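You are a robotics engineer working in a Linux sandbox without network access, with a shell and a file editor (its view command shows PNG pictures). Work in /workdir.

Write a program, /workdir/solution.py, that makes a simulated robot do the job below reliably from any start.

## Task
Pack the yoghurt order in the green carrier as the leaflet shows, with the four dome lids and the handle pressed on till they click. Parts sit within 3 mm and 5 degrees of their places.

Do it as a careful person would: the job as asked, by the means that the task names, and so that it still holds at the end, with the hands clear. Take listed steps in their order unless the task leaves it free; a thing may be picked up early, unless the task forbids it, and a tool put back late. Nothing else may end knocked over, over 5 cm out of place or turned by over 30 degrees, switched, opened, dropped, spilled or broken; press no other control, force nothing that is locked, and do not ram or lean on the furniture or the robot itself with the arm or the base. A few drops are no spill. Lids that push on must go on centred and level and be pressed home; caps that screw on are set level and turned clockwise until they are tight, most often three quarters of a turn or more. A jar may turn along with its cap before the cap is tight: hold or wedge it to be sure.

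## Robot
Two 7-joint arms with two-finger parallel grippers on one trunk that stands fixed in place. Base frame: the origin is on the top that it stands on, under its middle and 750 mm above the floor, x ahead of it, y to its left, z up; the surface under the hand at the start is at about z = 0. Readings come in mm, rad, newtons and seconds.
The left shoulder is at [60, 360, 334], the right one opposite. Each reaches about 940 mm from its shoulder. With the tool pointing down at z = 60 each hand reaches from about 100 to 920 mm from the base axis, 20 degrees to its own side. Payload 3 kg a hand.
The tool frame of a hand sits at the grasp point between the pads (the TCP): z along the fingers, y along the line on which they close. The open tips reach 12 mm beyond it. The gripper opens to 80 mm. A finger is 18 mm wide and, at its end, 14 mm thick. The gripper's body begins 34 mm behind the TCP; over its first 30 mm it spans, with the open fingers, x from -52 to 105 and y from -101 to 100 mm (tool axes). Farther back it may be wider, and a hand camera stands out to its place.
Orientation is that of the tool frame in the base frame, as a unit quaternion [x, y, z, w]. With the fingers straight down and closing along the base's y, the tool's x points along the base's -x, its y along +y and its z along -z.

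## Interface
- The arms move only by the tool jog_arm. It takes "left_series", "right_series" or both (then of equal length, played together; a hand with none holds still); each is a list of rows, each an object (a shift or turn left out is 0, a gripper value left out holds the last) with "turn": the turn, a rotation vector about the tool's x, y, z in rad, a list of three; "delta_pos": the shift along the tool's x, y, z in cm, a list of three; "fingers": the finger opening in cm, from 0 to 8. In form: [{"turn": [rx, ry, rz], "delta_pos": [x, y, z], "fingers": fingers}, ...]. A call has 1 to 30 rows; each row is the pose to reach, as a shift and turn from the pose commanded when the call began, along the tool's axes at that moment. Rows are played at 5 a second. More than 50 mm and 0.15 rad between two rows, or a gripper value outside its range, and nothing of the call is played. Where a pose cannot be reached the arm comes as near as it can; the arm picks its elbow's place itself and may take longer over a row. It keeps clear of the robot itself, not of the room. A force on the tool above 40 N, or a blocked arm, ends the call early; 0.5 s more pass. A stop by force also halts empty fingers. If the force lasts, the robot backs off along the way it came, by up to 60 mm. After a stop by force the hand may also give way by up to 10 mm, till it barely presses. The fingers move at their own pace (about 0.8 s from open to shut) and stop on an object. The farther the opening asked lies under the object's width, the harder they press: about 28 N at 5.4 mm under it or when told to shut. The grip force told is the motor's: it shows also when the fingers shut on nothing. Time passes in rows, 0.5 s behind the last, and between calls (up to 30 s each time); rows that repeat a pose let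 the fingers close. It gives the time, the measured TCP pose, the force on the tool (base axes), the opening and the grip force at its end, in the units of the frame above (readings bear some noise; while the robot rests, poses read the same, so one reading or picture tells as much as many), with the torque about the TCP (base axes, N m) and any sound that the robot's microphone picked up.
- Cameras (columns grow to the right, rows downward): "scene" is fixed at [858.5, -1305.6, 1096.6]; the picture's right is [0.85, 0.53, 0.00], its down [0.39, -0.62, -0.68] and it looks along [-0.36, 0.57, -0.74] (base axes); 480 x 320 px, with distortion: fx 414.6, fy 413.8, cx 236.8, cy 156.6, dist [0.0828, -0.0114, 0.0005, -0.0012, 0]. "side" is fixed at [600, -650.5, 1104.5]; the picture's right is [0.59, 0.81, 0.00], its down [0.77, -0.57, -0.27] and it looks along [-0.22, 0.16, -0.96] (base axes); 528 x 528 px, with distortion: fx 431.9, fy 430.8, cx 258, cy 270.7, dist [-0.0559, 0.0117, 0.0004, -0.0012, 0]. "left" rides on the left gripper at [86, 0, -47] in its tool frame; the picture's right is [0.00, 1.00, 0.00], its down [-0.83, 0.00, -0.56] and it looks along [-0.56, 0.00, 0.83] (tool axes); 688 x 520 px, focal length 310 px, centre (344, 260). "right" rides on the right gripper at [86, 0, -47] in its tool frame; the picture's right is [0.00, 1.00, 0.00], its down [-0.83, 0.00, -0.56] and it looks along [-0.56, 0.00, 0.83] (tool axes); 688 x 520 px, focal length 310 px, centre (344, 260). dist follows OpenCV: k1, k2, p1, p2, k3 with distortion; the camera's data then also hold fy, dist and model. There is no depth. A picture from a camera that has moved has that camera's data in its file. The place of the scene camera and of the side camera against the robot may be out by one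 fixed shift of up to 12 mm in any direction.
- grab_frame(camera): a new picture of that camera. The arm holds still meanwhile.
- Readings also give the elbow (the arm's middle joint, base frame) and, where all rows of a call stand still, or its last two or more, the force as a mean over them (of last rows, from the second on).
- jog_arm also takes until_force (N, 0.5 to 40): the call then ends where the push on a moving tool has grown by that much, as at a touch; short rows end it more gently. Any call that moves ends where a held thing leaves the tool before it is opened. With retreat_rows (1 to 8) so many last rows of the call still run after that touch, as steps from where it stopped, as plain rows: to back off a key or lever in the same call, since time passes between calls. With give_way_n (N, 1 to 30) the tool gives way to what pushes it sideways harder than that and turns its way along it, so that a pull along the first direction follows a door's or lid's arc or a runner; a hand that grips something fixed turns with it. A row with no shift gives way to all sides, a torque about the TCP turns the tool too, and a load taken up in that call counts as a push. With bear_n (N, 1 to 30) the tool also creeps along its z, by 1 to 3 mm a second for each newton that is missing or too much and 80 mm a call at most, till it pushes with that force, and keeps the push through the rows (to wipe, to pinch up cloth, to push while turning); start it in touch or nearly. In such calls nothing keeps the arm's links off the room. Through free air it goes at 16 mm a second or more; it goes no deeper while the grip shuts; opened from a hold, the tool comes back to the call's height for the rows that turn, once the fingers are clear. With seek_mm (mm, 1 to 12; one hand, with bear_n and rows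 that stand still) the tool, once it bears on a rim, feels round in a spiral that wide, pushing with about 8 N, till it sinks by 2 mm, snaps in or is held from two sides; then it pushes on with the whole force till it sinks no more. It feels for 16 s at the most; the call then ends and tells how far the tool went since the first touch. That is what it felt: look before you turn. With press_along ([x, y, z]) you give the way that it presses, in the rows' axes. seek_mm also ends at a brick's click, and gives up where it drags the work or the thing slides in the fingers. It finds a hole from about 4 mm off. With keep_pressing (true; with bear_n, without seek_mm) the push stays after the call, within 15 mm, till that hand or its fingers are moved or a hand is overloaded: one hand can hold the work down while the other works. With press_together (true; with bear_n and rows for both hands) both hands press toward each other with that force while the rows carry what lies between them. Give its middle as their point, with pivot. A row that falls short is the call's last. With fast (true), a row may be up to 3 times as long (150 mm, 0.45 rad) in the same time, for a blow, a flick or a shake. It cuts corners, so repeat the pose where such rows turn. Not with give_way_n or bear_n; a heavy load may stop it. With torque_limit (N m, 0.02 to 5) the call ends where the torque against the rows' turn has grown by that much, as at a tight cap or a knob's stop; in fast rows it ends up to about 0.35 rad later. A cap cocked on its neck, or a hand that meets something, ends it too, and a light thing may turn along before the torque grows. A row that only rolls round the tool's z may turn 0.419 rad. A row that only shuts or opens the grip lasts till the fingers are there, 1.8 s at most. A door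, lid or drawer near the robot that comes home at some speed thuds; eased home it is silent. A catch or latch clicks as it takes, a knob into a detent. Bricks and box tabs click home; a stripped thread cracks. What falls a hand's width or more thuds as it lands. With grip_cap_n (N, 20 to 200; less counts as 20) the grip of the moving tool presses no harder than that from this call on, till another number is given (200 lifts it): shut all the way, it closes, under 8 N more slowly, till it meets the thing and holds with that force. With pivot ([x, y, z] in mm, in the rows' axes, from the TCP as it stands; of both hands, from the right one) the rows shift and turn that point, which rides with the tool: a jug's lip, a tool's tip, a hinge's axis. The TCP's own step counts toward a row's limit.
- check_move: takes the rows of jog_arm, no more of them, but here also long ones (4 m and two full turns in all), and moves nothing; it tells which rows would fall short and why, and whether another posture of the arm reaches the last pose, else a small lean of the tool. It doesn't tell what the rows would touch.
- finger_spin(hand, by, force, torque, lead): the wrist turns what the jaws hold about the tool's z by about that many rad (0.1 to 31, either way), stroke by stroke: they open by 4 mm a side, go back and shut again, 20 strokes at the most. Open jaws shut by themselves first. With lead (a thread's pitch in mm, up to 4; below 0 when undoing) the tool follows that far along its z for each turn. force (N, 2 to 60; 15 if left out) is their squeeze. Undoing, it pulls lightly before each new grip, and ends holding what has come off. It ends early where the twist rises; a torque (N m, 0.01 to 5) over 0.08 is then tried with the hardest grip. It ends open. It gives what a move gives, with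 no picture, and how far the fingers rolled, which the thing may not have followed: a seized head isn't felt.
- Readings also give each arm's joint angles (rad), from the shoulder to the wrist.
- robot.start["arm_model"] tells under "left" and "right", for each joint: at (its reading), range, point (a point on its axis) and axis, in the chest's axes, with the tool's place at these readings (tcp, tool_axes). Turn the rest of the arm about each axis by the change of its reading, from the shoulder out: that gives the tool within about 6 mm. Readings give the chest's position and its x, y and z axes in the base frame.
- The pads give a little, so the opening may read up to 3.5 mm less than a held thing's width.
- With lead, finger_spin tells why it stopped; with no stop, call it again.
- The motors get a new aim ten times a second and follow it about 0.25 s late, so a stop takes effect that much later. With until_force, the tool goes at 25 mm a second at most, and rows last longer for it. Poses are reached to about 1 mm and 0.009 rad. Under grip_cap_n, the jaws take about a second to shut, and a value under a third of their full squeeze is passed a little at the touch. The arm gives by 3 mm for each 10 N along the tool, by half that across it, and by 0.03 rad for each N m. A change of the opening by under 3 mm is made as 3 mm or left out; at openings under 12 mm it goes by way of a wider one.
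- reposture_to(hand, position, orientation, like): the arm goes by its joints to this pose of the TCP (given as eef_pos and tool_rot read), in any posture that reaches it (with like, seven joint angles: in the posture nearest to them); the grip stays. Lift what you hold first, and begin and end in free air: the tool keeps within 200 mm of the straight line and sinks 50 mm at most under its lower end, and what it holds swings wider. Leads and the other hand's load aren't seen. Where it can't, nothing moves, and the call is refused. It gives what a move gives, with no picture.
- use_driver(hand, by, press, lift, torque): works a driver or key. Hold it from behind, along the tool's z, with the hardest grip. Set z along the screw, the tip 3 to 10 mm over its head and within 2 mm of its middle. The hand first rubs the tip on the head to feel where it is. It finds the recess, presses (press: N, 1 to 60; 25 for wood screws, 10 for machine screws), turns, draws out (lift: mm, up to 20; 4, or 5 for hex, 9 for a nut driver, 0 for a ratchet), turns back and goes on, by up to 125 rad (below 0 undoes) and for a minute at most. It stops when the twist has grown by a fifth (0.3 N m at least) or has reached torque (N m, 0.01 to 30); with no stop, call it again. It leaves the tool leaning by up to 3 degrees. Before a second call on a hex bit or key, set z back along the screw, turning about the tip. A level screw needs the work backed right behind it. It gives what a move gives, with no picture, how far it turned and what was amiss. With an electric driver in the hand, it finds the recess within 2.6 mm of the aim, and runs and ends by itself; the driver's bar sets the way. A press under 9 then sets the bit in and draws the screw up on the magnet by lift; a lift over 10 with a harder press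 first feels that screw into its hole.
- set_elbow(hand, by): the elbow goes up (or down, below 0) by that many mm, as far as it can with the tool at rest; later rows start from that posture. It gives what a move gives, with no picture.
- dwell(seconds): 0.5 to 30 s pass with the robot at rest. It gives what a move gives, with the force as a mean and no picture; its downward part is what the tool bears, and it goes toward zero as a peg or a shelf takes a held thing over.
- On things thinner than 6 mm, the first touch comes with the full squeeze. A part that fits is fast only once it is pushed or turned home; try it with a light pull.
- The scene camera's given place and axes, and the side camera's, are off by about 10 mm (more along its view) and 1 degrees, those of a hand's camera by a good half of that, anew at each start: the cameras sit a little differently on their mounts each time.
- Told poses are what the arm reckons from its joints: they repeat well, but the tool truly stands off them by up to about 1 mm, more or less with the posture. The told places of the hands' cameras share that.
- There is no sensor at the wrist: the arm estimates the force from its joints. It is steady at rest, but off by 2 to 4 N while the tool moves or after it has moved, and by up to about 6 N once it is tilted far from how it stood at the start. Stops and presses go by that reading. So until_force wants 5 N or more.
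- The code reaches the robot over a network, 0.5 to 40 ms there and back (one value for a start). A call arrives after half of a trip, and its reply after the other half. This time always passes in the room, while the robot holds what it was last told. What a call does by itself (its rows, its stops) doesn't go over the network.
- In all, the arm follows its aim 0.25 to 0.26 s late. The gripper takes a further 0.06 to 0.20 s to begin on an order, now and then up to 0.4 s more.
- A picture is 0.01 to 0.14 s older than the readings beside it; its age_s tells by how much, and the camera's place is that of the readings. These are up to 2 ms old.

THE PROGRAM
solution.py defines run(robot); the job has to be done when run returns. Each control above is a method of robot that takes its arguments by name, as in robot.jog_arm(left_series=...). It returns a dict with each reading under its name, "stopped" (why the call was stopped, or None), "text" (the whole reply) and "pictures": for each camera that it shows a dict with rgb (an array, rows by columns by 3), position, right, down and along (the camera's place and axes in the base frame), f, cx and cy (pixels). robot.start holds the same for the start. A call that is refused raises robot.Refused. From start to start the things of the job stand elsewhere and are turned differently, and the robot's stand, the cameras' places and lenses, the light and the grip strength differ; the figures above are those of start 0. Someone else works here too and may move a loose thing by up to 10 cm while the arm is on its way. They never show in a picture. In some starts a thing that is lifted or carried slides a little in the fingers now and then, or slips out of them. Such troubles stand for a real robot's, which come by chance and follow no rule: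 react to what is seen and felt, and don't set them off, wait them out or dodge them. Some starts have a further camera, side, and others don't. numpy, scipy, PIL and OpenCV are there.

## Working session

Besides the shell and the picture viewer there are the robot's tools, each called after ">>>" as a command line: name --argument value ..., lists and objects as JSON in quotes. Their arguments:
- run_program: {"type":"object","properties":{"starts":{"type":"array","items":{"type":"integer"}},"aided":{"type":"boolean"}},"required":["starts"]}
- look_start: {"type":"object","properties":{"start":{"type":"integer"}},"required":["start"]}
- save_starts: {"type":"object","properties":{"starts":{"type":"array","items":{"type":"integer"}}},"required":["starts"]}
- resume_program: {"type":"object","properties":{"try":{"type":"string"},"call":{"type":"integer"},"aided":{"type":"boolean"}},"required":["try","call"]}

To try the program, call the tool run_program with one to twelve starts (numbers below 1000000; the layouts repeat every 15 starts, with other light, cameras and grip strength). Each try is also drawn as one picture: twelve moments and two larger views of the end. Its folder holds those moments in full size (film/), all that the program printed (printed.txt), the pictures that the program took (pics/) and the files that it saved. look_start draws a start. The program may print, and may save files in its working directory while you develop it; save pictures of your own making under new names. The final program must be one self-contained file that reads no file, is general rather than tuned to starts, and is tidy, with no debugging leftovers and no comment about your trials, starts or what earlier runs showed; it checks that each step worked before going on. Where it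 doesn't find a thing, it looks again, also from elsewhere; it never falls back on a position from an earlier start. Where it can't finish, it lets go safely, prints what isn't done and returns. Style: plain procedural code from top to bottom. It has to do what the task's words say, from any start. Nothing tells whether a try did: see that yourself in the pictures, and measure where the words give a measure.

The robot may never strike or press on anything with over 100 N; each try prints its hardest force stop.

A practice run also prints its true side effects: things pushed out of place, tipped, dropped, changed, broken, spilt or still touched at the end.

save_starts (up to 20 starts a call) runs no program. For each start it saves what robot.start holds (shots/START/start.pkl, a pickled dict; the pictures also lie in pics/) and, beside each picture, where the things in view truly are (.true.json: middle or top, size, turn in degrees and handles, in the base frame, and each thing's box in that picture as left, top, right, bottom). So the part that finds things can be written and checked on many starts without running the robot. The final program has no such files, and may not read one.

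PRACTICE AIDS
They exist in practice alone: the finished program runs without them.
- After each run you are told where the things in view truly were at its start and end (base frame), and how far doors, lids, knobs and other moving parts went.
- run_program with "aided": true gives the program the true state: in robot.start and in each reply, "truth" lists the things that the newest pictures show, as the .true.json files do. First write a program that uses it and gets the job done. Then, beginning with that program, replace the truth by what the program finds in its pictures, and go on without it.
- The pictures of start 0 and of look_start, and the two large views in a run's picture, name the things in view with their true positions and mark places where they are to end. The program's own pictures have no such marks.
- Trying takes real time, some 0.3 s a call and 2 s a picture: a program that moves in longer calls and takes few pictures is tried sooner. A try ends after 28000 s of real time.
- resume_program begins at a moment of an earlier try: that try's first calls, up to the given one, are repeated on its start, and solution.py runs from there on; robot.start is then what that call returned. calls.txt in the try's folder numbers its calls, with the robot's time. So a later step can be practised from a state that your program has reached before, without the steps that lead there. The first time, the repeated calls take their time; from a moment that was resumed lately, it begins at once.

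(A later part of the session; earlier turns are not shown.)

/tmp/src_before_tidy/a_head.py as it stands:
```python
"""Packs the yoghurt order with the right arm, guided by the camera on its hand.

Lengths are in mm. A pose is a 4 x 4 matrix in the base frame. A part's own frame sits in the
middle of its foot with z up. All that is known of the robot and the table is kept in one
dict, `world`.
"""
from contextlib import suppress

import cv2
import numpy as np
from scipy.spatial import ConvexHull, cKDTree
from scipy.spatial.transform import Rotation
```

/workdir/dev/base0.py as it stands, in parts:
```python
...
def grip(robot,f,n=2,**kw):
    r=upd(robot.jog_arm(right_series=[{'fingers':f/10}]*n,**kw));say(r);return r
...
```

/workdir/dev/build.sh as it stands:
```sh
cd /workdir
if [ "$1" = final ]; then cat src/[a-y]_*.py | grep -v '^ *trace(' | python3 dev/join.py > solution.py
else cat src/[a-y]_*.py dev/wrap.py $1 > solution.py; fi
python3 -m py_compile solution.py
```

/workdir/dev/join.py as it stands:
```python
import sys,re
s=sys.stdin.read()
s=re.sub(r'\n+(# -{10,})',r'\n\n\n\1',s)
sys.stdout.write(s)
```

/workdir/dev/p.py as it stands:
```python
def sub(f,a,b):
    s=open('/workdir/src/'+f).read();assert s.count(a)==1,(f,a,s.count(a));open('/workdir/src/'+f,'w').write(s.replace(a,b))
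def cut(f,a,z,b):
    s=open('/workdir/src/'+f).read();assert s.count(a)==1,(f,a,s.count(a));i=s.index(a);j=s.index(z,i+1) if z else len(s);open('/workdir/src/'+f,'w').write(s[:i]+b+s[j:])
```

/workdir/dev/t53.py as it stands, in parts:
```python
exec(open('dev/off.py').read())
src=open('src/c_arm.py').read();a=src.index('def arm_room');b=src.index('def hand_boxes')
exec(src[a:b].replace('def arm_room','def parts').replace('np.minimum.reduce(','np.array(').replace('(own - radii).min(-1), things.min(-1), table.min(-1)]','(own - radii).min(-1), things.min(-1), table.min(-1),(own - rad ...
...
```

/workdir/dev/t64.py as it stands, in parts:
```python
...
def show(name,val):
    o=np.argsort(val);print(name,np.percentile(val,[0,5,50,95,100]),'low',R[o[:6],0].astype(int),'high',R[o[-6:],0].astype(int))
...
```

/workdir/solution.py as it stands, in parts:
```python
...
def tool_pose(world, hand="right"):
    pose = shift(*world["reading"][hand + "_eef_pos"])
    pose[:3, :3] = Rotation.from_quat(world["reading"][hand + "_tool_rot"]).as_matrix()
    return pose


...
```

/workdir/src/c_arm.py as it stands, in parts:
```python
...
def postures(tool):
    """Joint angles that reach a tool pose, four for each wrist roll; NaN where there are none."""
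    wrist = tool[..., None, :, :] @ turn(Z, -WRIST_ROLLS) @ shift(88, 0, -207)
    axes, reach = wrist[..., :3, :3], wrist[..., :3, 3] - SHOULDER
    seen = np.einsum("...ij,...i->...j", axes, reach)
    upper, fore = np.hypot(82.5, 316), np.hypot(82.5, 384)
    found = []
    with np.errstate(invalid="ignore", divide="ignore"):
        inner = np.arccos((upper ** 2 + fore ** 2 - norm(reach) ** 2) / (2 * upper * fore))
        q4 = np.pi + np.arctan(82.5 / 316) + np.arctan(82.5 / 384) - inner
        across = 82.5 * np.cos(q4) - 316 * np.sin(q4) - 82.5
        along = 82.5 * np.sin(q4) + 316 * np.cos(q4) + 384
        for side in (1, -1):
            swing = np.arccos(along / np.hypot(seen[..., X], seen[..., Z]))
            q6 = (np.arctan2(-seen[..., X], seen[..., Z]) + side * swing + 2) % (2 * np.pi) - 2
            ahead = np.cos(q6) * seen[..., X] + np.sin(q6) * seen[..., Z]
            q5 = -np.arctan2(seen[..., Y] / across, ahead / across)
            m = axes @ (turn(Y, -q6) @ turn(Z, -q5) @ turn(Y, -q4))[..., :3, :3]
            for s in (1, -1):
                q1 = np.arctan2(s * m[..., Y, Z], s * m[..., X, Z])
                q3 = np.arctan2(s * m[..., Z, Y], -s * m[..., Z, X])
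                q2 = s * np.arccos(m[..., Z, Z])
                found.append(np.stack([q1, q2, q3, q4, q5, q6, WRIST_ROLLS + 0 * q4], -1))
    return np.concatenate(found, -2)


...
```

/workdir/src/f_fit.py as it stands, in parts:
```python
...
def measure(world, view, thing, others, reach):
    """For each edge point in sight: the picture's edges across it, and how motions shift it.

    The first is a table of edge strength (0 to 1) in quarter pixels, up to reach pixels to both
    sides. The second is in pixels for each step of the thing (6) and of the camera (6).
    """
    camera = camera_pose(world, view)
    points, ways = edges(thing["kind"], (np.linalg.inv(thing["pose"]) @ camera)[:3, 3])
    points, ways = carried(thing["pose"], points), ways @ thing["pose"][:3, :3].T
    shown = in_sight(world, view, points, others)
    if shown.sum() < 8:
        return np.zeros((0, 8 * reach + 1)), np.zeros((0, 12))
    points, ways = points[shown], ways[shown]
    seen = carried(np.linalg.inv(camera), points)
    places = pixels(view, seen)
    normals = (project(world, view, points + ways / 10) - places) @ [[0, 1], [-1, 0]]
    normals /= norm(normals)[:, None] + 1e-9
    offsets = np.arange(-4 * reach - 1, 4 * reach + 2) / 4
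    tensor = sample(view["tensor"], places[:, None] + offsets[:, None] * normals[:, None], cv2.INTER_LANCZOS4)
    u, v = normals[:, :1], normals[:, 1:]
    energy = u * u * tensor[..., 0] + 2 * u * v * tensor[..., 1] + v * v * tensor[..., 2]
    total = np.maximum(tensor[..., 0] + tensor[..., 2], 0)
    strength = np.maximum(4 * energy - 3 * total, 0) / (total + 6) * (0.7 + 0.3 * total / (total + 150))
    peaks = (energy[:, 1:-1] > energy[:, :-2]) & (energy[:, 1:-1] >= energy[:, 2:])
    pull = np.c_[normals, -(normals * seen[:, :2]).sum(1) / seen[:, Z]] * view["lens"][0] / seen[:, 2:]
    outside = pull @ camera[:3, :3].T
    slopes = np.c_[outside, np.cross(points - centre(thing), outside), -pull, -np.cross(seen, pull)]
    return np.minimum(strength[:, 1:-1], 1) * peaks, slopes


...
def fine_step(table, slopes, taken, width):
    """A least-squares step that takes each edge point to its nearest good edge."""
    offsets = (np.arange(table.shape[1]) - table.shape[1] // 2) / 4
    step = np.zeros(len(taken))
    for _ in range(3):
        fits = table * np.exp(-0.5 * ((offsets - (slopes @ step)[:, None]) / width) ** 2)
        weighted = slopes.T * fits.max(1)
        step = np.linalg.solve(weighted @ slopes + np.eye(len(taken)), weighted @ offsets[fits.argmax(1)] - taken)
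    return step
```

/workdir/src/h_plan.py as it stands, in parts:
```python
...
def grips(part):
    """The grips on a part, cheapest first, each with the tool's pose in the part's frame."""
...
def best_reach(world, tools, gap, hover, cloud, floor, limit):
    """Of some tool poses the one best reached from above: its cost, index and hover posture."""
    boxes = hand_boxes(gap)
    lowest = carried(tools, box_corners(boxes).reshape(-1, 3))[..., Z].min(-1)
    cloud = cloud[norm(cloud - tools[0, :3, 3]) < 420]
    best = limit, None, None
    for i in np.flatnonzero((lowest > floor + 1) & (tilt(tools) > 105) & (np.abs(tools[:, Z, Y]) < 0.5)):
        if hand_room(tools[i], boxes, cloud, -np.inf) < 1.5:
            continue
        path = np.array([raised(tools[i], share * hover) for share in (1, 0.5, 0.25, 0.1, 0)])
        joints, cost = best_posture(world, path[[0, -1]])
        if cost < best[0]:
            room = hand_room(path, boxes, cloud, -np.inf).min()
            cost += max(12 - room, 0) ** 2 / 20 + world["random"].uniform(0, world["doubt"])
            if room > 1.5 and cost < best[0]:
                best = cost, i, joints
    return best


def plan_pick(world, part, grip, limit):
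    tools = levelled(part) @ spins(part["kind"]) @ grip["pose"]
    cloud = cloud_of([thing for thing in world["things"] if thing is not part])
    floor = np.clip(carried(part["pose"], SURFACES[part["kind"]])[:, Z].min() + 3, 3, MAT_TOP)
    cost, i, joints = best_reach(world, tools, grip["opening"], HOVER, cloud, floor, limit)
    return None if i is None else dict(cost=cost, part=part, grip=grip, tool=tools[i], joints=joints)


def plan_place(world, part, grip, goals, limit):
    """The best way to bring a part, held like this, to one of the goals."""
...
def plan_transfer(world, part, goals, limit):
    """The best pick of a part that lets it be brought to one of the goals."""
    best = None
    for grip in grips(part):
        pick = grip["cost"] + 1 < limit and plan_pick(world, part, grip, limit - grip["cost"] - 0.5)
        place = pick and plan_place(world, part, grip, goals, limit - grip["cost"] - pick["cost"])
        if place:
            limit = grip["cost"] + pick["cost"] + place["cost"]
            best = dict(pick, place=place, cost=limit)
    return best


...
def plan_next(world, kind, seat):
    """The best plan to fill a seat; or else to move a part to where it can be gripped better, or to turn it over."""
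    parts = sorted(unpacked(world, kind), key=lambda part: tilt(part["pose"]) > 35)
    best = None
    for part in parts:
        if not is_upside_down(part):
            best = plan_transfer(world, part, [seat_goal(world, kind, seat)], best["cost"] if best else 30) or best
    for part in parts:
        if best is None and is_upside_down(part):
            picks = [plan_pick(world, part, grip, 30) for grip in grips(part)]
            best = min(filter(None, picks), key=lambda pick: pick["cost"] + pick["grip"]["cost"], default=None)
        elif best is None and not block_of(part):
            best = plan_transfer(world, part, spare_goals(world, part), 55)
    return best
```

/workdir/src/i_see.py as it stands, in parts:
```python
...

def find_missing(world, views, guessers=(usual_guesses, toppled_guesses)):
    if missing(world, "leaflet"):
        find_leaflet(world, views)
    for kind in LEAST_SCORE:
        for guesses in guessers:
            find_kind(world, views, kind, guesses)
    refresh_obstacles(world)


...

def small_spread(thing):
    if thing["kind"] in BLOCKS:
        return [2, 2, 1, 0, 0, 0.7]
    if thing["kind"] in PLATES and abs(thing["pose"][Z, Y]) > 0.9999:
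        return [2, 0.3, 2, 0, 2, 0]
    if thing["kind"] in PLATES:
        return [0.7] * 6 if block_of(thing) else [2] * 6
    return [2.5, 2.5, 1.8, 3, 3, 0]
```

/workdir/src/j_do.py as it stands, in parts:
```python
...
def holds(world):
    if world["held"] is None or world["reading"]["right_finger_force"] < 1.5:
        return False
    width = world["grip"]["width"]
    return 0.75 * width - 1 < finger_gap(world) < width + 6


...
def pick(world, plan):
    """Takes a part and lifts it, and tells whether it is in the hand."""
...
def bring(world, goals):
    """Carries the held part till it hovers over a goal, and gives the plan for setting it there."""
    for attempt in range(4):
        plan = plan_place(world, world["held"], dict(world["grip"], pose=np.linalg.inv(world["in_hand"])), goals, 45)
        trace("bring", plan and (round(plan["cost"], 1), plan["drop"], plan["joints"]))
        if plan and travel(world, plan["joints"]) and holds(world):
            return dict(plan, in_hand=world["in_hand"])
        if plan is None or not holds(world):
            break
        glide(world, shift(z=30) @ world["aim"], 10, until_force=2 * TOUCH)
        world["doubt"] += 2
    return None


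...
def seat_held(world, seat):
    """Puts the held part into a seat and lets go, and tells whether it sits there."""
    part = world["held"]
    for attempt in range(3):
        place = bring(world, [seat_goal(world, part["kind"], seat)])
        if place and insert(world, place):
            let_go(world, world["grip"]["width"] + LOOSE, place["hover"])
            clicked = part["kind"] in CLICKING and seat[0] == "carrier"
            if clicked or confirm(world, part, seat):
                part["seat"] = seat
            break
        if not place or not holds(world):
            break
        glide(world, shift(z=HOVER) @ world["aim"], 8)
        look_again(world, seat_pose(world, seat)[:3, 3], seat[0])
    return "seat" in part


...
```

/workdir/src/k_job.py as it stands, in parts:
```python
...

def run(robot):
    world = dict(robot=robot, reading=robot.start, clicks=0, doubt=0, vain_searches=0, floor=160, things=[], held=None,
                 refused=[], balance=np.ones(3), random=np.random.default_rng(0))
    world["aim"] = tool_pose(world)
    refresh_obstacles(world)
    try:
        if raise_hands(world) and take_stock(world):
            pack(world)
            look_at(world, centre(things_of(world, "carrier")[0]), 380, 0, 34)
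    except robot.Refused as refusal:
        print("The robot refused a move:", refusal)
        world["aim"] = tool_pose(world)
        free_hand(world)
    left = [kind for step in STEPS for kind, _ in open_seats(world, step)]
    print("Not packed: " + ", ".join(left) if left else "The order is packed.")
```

View /workdir/runs/031_start207/film.png

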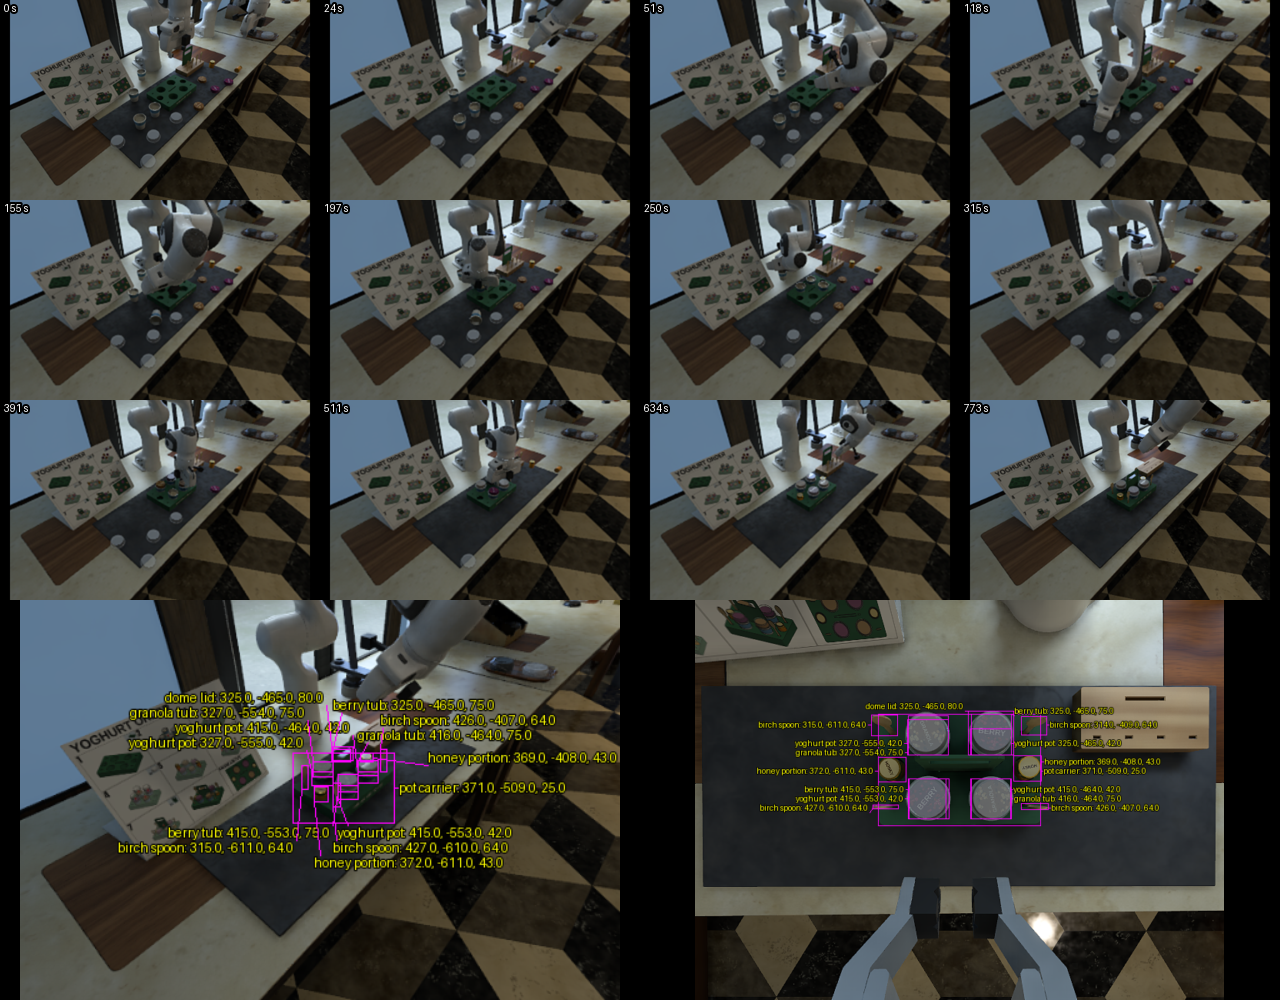

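```bash
cd /workdir; ls runs/031_start207/film; ls pics | head -50; python3 - <<'EOF'
import cv2,glob
fs=sorted(glob.glob('/workdir/runs/031_start207/film/*'))
print([(f.split('/')[-1],cv2.imread(f).shape) for f in fs if f.endswith('png')])
EOF
```

```text
00_0s.png
01_24s.png
02_51s.png
03_118s.png
04_155s.png
05_197s.png
06_250s.png
07_315s.png
08_391s.png
09_511s.png
10_634s.png
11_773s.png
leaf.png
leaf6.png
m.png
m2.png
scene_all.png
side_all0.png
side_all1.png
[('00_0s.png', (400, 640, 3)), ('01_24s.png', (400, 640, 3)), ('02_51s.png', (400, 640, 3)), ('03_118s.png', (400, 640, 3)), ('04_155s.png', (400, 640, 3)), ('05_197s.png', (400, 640, 3)), ('06_250s.png', (400, 640, 3)), ('07_315s.png', (400, 640, 3)), ('08_391s.png', (400, 640, 3)), ('09_511s.png', (400, 640, 3)), ('10_634s.png', (400, 640, 3)), ('11_773s.png', (400, 640, 3))]
```

View /workdir/pics/m.png

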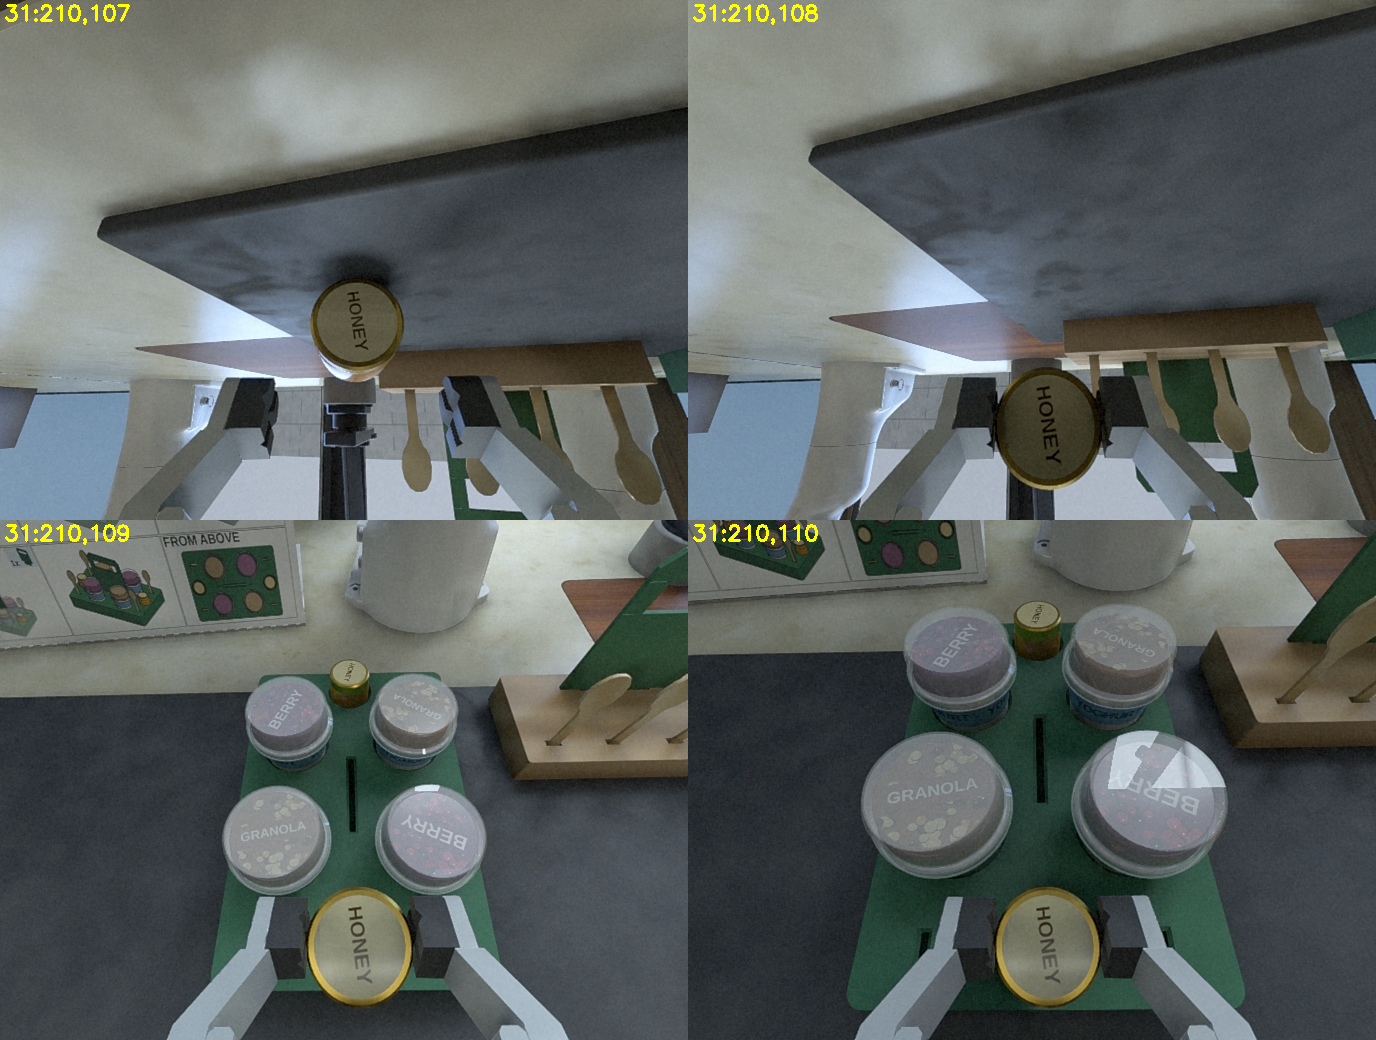

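```bash
cd /workdir; grep -E ' c3(1[6-9]|[2-6][0-9]) ' runs/031_start210/log.txt | grep -v view | sed 's/  */ /g' | cut -c1-140 | head -48
```

```text
 560.0 c316 cands honey [(0.39, 496, -128, 25, 90), (0.39, 496, -128, 25, 90), (0.39, 496, -128, 25, 90), (0.34, 495, -128, 26, 90), (0.34, 
 560.0 c316 redness [32.9 14.8]
 560.0 c316 PLAN honey (101, 0) [ 495.7 -127.8 25.4] 90.26 cost 5.26 lean 60.00 w 33 drop 0 True
 571.0 c319 see 0.61 134 [ 0.4 -0.4 -0.2] 90.26 err [ 1.1 -1.2 0.2] tilt 90
 572.8 c321 see 0.63 131 [ 0.2 -0.2 0.2] 90.59 err [ 1.2 -1.4 0.4] tilt 90
 576.8 c323 gripped 32.60 18.00
 578.5 c324 lifted 32.60 17.50
 578.5 c325 held 0.34 0.58 73 [-0.6 0.6 -0.7] [-0.2 -1.9 -0.3] 32.60 17.50 err [ 0.5 -2.1 1.2] tilt 90 
 578.5 c325 in hand err [ 0.5 -2.1 1.2] tilt 90
 578.5 c325 bring ((0.9), 0, array([-0.1, 0.6, -0.1, 1.9, -0.1, 1.8, -0.1]))
 584.2 c327 held 0.55 0.59 74 [-0. -0.2 -0.1] [ 0.1 -0.4 0.2] 32.50 17.00 err [ 2.6 -0.6 -0.1] tilt 6 
 584.2 c327 in hand err [ 2.6 -0.6 -0.1] tilt 6
 584.2 c327 carrier 0.59 99 [ 0.1 0.3 -0. ]
 587.4 c329 held 0.57 0.57 74 [-0.4 -0.1 -0. ] [ 0. -0.8 0. ] 32.50 17.50 err [ 2.3 -0.5 0.1] tilt 6 
 587.4 c329 in hand err [ 2.3 -0.5 0.1] tilt 6
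 587.4 c329 carrier 0.53 87 [-0. -0. 0.2]
 590.5 c331 ! stopped in row 6 FORCE None [16.9 0.1 -9. ] 
 590.5 c331 inserted 19.15 [-0.7, 4.5, 0.1] 32.50
 591.6 c333 held 0.53 0.59 75 [-0.4 -0.1 0.3] [0. 0.8 0.1] 32.50 17.80 err [ 3. -1.4 -1.1] tilt 9 
 591.6 c333 in hand err [ 3. -1.4 -1.1] tilt 9
 591.6 c333 carrier 0.55 87 [-0. -0.3 -0.3]
 594.8 c335 ! stopped in row 6 FORCE None [16.6 0.2 -9.5] 
 594.8 c335 inserted 19.09 [-0.5, 3.5, 0.3] 32.60
 604.5 c343 carrier 0.63 496 [-0.2 0.2 -0.1]
 604.5 c343 bring ((0.9), 0, array([-0.1, 0.6, -0.1, 1.9, -0.1, 1.8, -0.1]))
 606.8 c345 held 0.52 0.53 74 [-0.2 -0. 0.2] [0.1 0.5 0.1] 32.50 17.80 err [ 3.5 -0.5 -0.4] tilt 9 
 606.8 c345 in hand err [ 3.5 -0.5 -0.4] tilt 9
 606.8 c345 carrier 0.57 98 [0.4 0. 0.1]
 609.9 c347 held 0.58 0.59 74 [-0.2 -0.1 0.2] [0.1 0.3 0.1] 32.50 17.30 err [ 3.1 -1.6 -1. ] tilt 9 
 609.9 c347 in hand err [ 3.1 -1.6 -1. ] tilt 9
 609.9 c347 carrier 0.58 78 [-0.4 -0.3 0.3]
 613.0 c349 ! stopped in row 7 FORCE None [15.7 -0. -9.4] 
 613.0 c349 inserted 18.29 [-1.2, 4.2, 0.0] 32.50
 614.1 c351 held 0.56 0.56 74 [-0. -0. 0.] [0. 0. 0.1] 32.50 18.00 err [ 3.4 -1.1 -1.3] tilt 9 
 614.1 c351 in hand err [ 3.4 -1. -1.3] tilt 9
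 614.1 c351 carrier 0.56 91 [ 0.3 0.4 -0.1]
 617.2 c353 ! stopped in row 7 FORCE None [16.3 0.3 -8.7] 
 617.2 c353 inserted 18.50 [-0.7, 4.1, 0.8] 32.60
 626.5 c361 carrier 0.62 488 [-0.2 -0.3 -0.1]
 626.5 c361 rack 0.77 74 [ 0.8 -0.9 -0.3]
 626.5 c361 bring ((0.7), 0, array([ 0.2, 0.6, -0.4, 1.9, -0. , 1.8, -0.2]))
 629.5 c363 held 0.49 0.51 73 [-0.6 -0. 0.2] [0. 0. 0.] 32.50 18.00 err [ 4.3 -1. -1.4] tilt 11 
 629.5 c363 in hand err [ 4.3 -1. -1.4] tilt 11
 629.5 c363 carrier 0.57 98 [ 0.2 -0.1 0.1]
 632.7 c365 held 0.54 0.55 73 [-0.1 -0.1 0.1] [0. 0.2 0.1] 32.50 18.00 err [ 4.4 -0.7 -2.3] tilt 11 
 632.7 c365 in hand err [ 4.4 -0.7 -2.3] tilt 11
 632.7 c365 carrier 0.59 88 [ 0.1 0.3 -0.2]
 636.0 c367 ! stopped in row 7 FORCE None [15.8 0.1 -8.8] 
```

```bash
cd /workdir; sh dev/build.sh final; cat > dev/lint.py <<'EOF'
import ast,re,builtins,collections
s=open('/workdir/solution.py').read();t=ast.parse(s)
loads=collections.Counter(n.id for n in ast.walk(t) if isinstance(n,ast.Name) and isinstance(n.ctx,ast.Load))
top=set()
for n in t.body:
    if isinstance(n,ast.FunctionDef): top.add(n.name)
    elif isinstance(n,ast.Assign): top|={m.id for m in ast.walk(n) if isinstance(m,ast.Name) and isinstance(m.ctx,ast.Store)}
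    elif isinstance(n,(ast.Import,ast.ImportFrom)): top|={a.asname or a.name for a in n.names}
print('unused top',[a for a in top if not loads[a]])
for f in [n for n in t.body if isinstance(n,ast.FunctionDef)]:
    st={m.id for m in ast.walk(f) if isinstance(m,ast.Name) and isinstance(m.ctx,ast.Store)}|{a.arg for m in ast.walk(f) if isinstance(m,ast.arguments) for a in m.args+([m.kwarg] if m.kwarg else [])+([m.vararg] if m.vararg else [])}|{m.name for m in ast.walk(f) if isinstance(m,ast.ExceptHandler)}
    ld={m.id for m in ast.walk(f) if isinstance(m,ast.Name) and isinstance(m.ctx,ast.Load)}
    if st-ld-{'_'}: print(f.name,'unused',st-ld)
    if ld-st-top-set(dir(builtins)): print(f.name,'UNDEFINED',ld-st-top-set(dir(builtins)))
    if st&top: print(f.name,'shadows',st&top)
print('long',[i+1 for i,l in enumerate(s.split('\n')) if len(l)>120])
print('words',re.findall(r'.*(?:trace|truth|debug|start \d|trial|open\().*',s))
print('no doc',[n.name for n in t.body if isinstance(n,ast.FunctionDef) and not ast.get_docstring(n) and n.end_lineno-n.lineno>5])
print(len(s.split('\n')),'lines',repr(s[-60:]))
EOF
python3 dev/lint.py
```

```text
unused top ['run']
shift shadows {'y', 'z', 'x'}
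turn shadows {'i', 'j'}
line_frame shadows {'y', 'z', 'x'}
pointing_down shadows {'lean'}
postures shadows {'swing'}
arm_room shadows {'z'}
find_way shadows {'way'}
shortened shadows {'i', 'way'}
straight_rows shadows {'i'}
travel shadows {'way'}
circle shadows {'y', 'z', 'x'}
rectangle shadows {'y', 'z', 'x'}
edges shadows {'y', 'kind', 'x'}
plate_edges shadows {'kind'}
round_edges shadows {'r', 'kind', 'z'}
faces_eye shadows {'kind'}
surface shadows {'r', 'kind', 'z'}
measure shadows {'peaks'}
peaks shadows {'i', 'j'}
search shadows {'y', 'x'}
carrier_guesses shadows {'y', 'x'}
rack_guesses shadows {'y', 'x'}
flipped shadows {'kind'}
standing_guesses shadows {'y', 'kind', 'x'}
lying_guesses shadows {'y', 'kind', 'lean', 'x'}
stray_lines shadows {'i', 'j'}
fallen_flat_guesses shadows {'kind'}
rack_seats shadows {'y', 'kind', 'x'}
usual_guesses shadows {'kind'}
toppled_guesses shadows {'kind'}
dropped_guesses shadows {'kind', 'z'}
shown_colours shadows {'r', 'z'}
things_of shadows {'kind'}
missing shadows {'kind'}
refit shadows {'y', 'z', 'x'}
find_kind shadows {'kind'}
find_leaflet shadows {'i', 'y'}
cloud_of shadows {'z'}
spins shadows {'kind'}
side_grip shadows {'lean'}
top_grip shadows {'lean'}
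pinch_grip shadows {'lean', 'x'}
grips shadows {'kind', 'lean', 'x'}
best_reach shadows {'i'}
plan_pick shadows {'i'}
plan_place shadows {'i', 'kind'}
plan_transfer shadows {'pick'}
seat_goal shadows {'kind'}
open_seats shadows {'kind'}
spare_spots shadows {'i'}
spare_goals shadows {'kind'}
plan_drag shadows {'i', 'way'}
unpacked shadows {'kind'}
plan_next shadows {'kind', 'pick'}
look_at shadows {'lean'}
survey shadows {'way'}
look_around shadows {'lean'}
find_missing shadows {'kind'}
take_stock shadows {'kind'}
follow shadows {'kind'}
find_dropped shadows {'kind'}
look_again shadows {'kind'}
bring unused {'attempt'}
insert shadows {'kind'}
seat_held unused {'attempt'}
transfer unused {'attempt'}
transfer shadows {'kind'}
pack shadows {'kind'}
run shadows {'kind'}
long []
words []
no doc ['find_missing', 'small_spread', 'run']
1874 lines 'd: " + ", ".join(left) if left else "The order is packed.")\n'
```

```bash
cd /workdir; cat > /tmp/e.py <<'EOF'
exec(open('/workdir/dev/p.py').read())
sub('c_arm.py','swing = np.arccos(along','bend = np.arccos(along')
sub('c_arm.py','side * swing + 2','side * bend + 2')
sub('f_fit.py','    peaks = (energy','    crests = (energy')
sub('f_fit.py','1) * peaks, slopes','1) * crests, slopes')
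cut('h_plan.py','        pick = grip["cost"] + 1 < limit','    return best','''        take = grip["cost"] + 1 < limit and plan_pick(world, part, grip, limit - grip["cost"] - 0.5)
        place = take and plan_place(world, part, grip, goals, limit - grip["cost"] - take["cost"])
        if place:
            limit = grip["cost"] + take["cost"] + place["cost"]
            best = dict(take, place=place, cost=limit)
''')
sub('h_plan.py','''            picks = [plan_pick(world, part, grip, 30) for grip in grips(part)]
            best = min(filter(None, picks), key=lambda pick: pick["cost"] + pick["grip"]["cost"], default=None)
''','''            takes = [plan_pick(world, part, grip, 30) for grip in grips(part)]
            best = min(filter(None, takes), key=lambda take: take["cost"] + take["grip"]["cost"], default=None)
''')
sub('j_do.py','''    for attempt in range(4):
        plan = plan_place''','''    for _ in range(4):
        plan = plan_place''')
sub('j_do.py','''    for attempt in range(3):
        place = bring''','''    for _ in range(3):
        place = bring''')
sub('j_do.py','''        for attempt in range(3):
            if holds(world):''','''        for _ in range(3):
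            if holds(world):''')
sub('i_see.py','''def find_missing(world, views, guessers=(usual_guesses, toppled_guesses)):
''','''def find_missing(world, views, guessers=(usual_guesses, toppled_guesses)):
    """Adds all things that are not known yet and that the views show."""
''')
sub('i_see.py','''def small_spread(thing):
''','''def small_spread(thing):
    """How far a known thing may be off, along and about its own axes."""
''')
cut('k_job.py','def run(robot):','    world["aim"] = tool_pose(world)\n    refresh','''def run(robot):
    world = dict(
        robot=robot,
        reading=robot.start,  # the robot's last reply
        things=[],  # what has been found: each with its kind, its pose and, once it sits in one, its seat
        held=None,  # the part in the right hand
        floor=160,  # the level to stay above; high until the table has been seen
        clicks=0,
        doubt=0,  # grows with each failed try, and makes the plans vary and keep more room
        vain_searches=0,
        refused=[],  # postures that the robot would not go to
        balance=np.ones(3),  # takes the light's cast out of a colour
        random=np.random.default_rng(0),
    )
''')
sub('k_job.py','380, 0, 34)\n','380, 0, 34)  # takes the hand clear\n')
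sub('a_head.py','''Lengths are in mm.''','''The hand looks over the table and fits the outlines of the things to its pictures. Each part is
then gripped, measured in the fingers, lined up over its seat and lowered by feel; lids and the
handle are pressed till they click, the other parts are looked at afterwards. A part that is gone
or slips out is searched for and taken again. The left hand only helps to turn a part over.

Lengths are in mm.''')
EOF
python3 /tmp/e.py; sh dev/build.sh final; python3 dev/lint.py | grep -v shadows; cp solution.py /workdir/dev/final_a.py; head -20 solution.py; tail -32 solution.py
```

```text
unused top ['run']
long []
words []
no doc ['run']
1892 lines 'd: " + ", ".join(left) if left else "The order is packed.")\n'
"""Packs the yoghurt order with the right arm, guided by the camera on its hand.

The hand looks over the table and fits the outlines of the things to its pictures. Each part is
then gripped, measured in the fingers, lined up over its seat and lowered by feel; lids and the
handle are pressed till they click, the other parts are looked at afterwards. A part that is gone
or slips out is searched for and taken again. The left hand only helps to turn a part over.

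Lengths are in mm. A pose is a 4 x 4 matrix in the base frame. A part's own frame sits in the
middle of its foot with z up. All that is known of the robot and the table is kept in one
dict, `world`.
"""
from contextlib import suppress

import cv2
import numpy as np
from scipy.spatial import ConvexHull, cKDTree
from scipy.spatial.transform import Rotation


# ---------------------------------------------------------------- poses
    """Takes both hands up and out of the way, and tells whether they are."""
    glide(world, shift(z=max(330 - world["aim"][Z, 3], 0)) @ world["aim"])
    glide(world, shift(x=max(300 - world["aim"][X, 3], 0)) @ world["aim"])
    return park_left_arm(world)


def run(robot):
    world = dict(
        robot=robot,
        reading=robot.start,  # the robot's last reply
        things=[],  # what has been found: each with its kind, its pose and, once it sits in one, its seat
        held=None,  # the part in the right hand
        floor=160,  # the level to stay above; high until the table has been seen
        clicks=0,
        doubt=0,  # grows with each failed try, and makes the plans vary and keep more room
        vain_searches=0,
        refused=[],  # postures that the robot would not go to
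        balance=np.ones(3),  # takes the light's cast out of a colour
        random=np.random.default_rng(0),
    )
    world["aim"] = tool_pose(world)
    refresh_obstacles(world)
    try:
        if raise_hands(world) and take_stock(world):
            pack(world)
            look_at(world, centre(things_of(world, "carrier")[0]), 380, 0, 34)  # takes the hand clear
    except robot.Refused as refusal:
        print("The robot refused a move:", refusal)
        world["aim"] = tool_pose(world)
        free_hand(world)
    left = [kind for step in STEPS for kind, _ in open_seats(world, step)]
    print("Not packed: " + ", ".join(left) if left else "The order is packed.")
```

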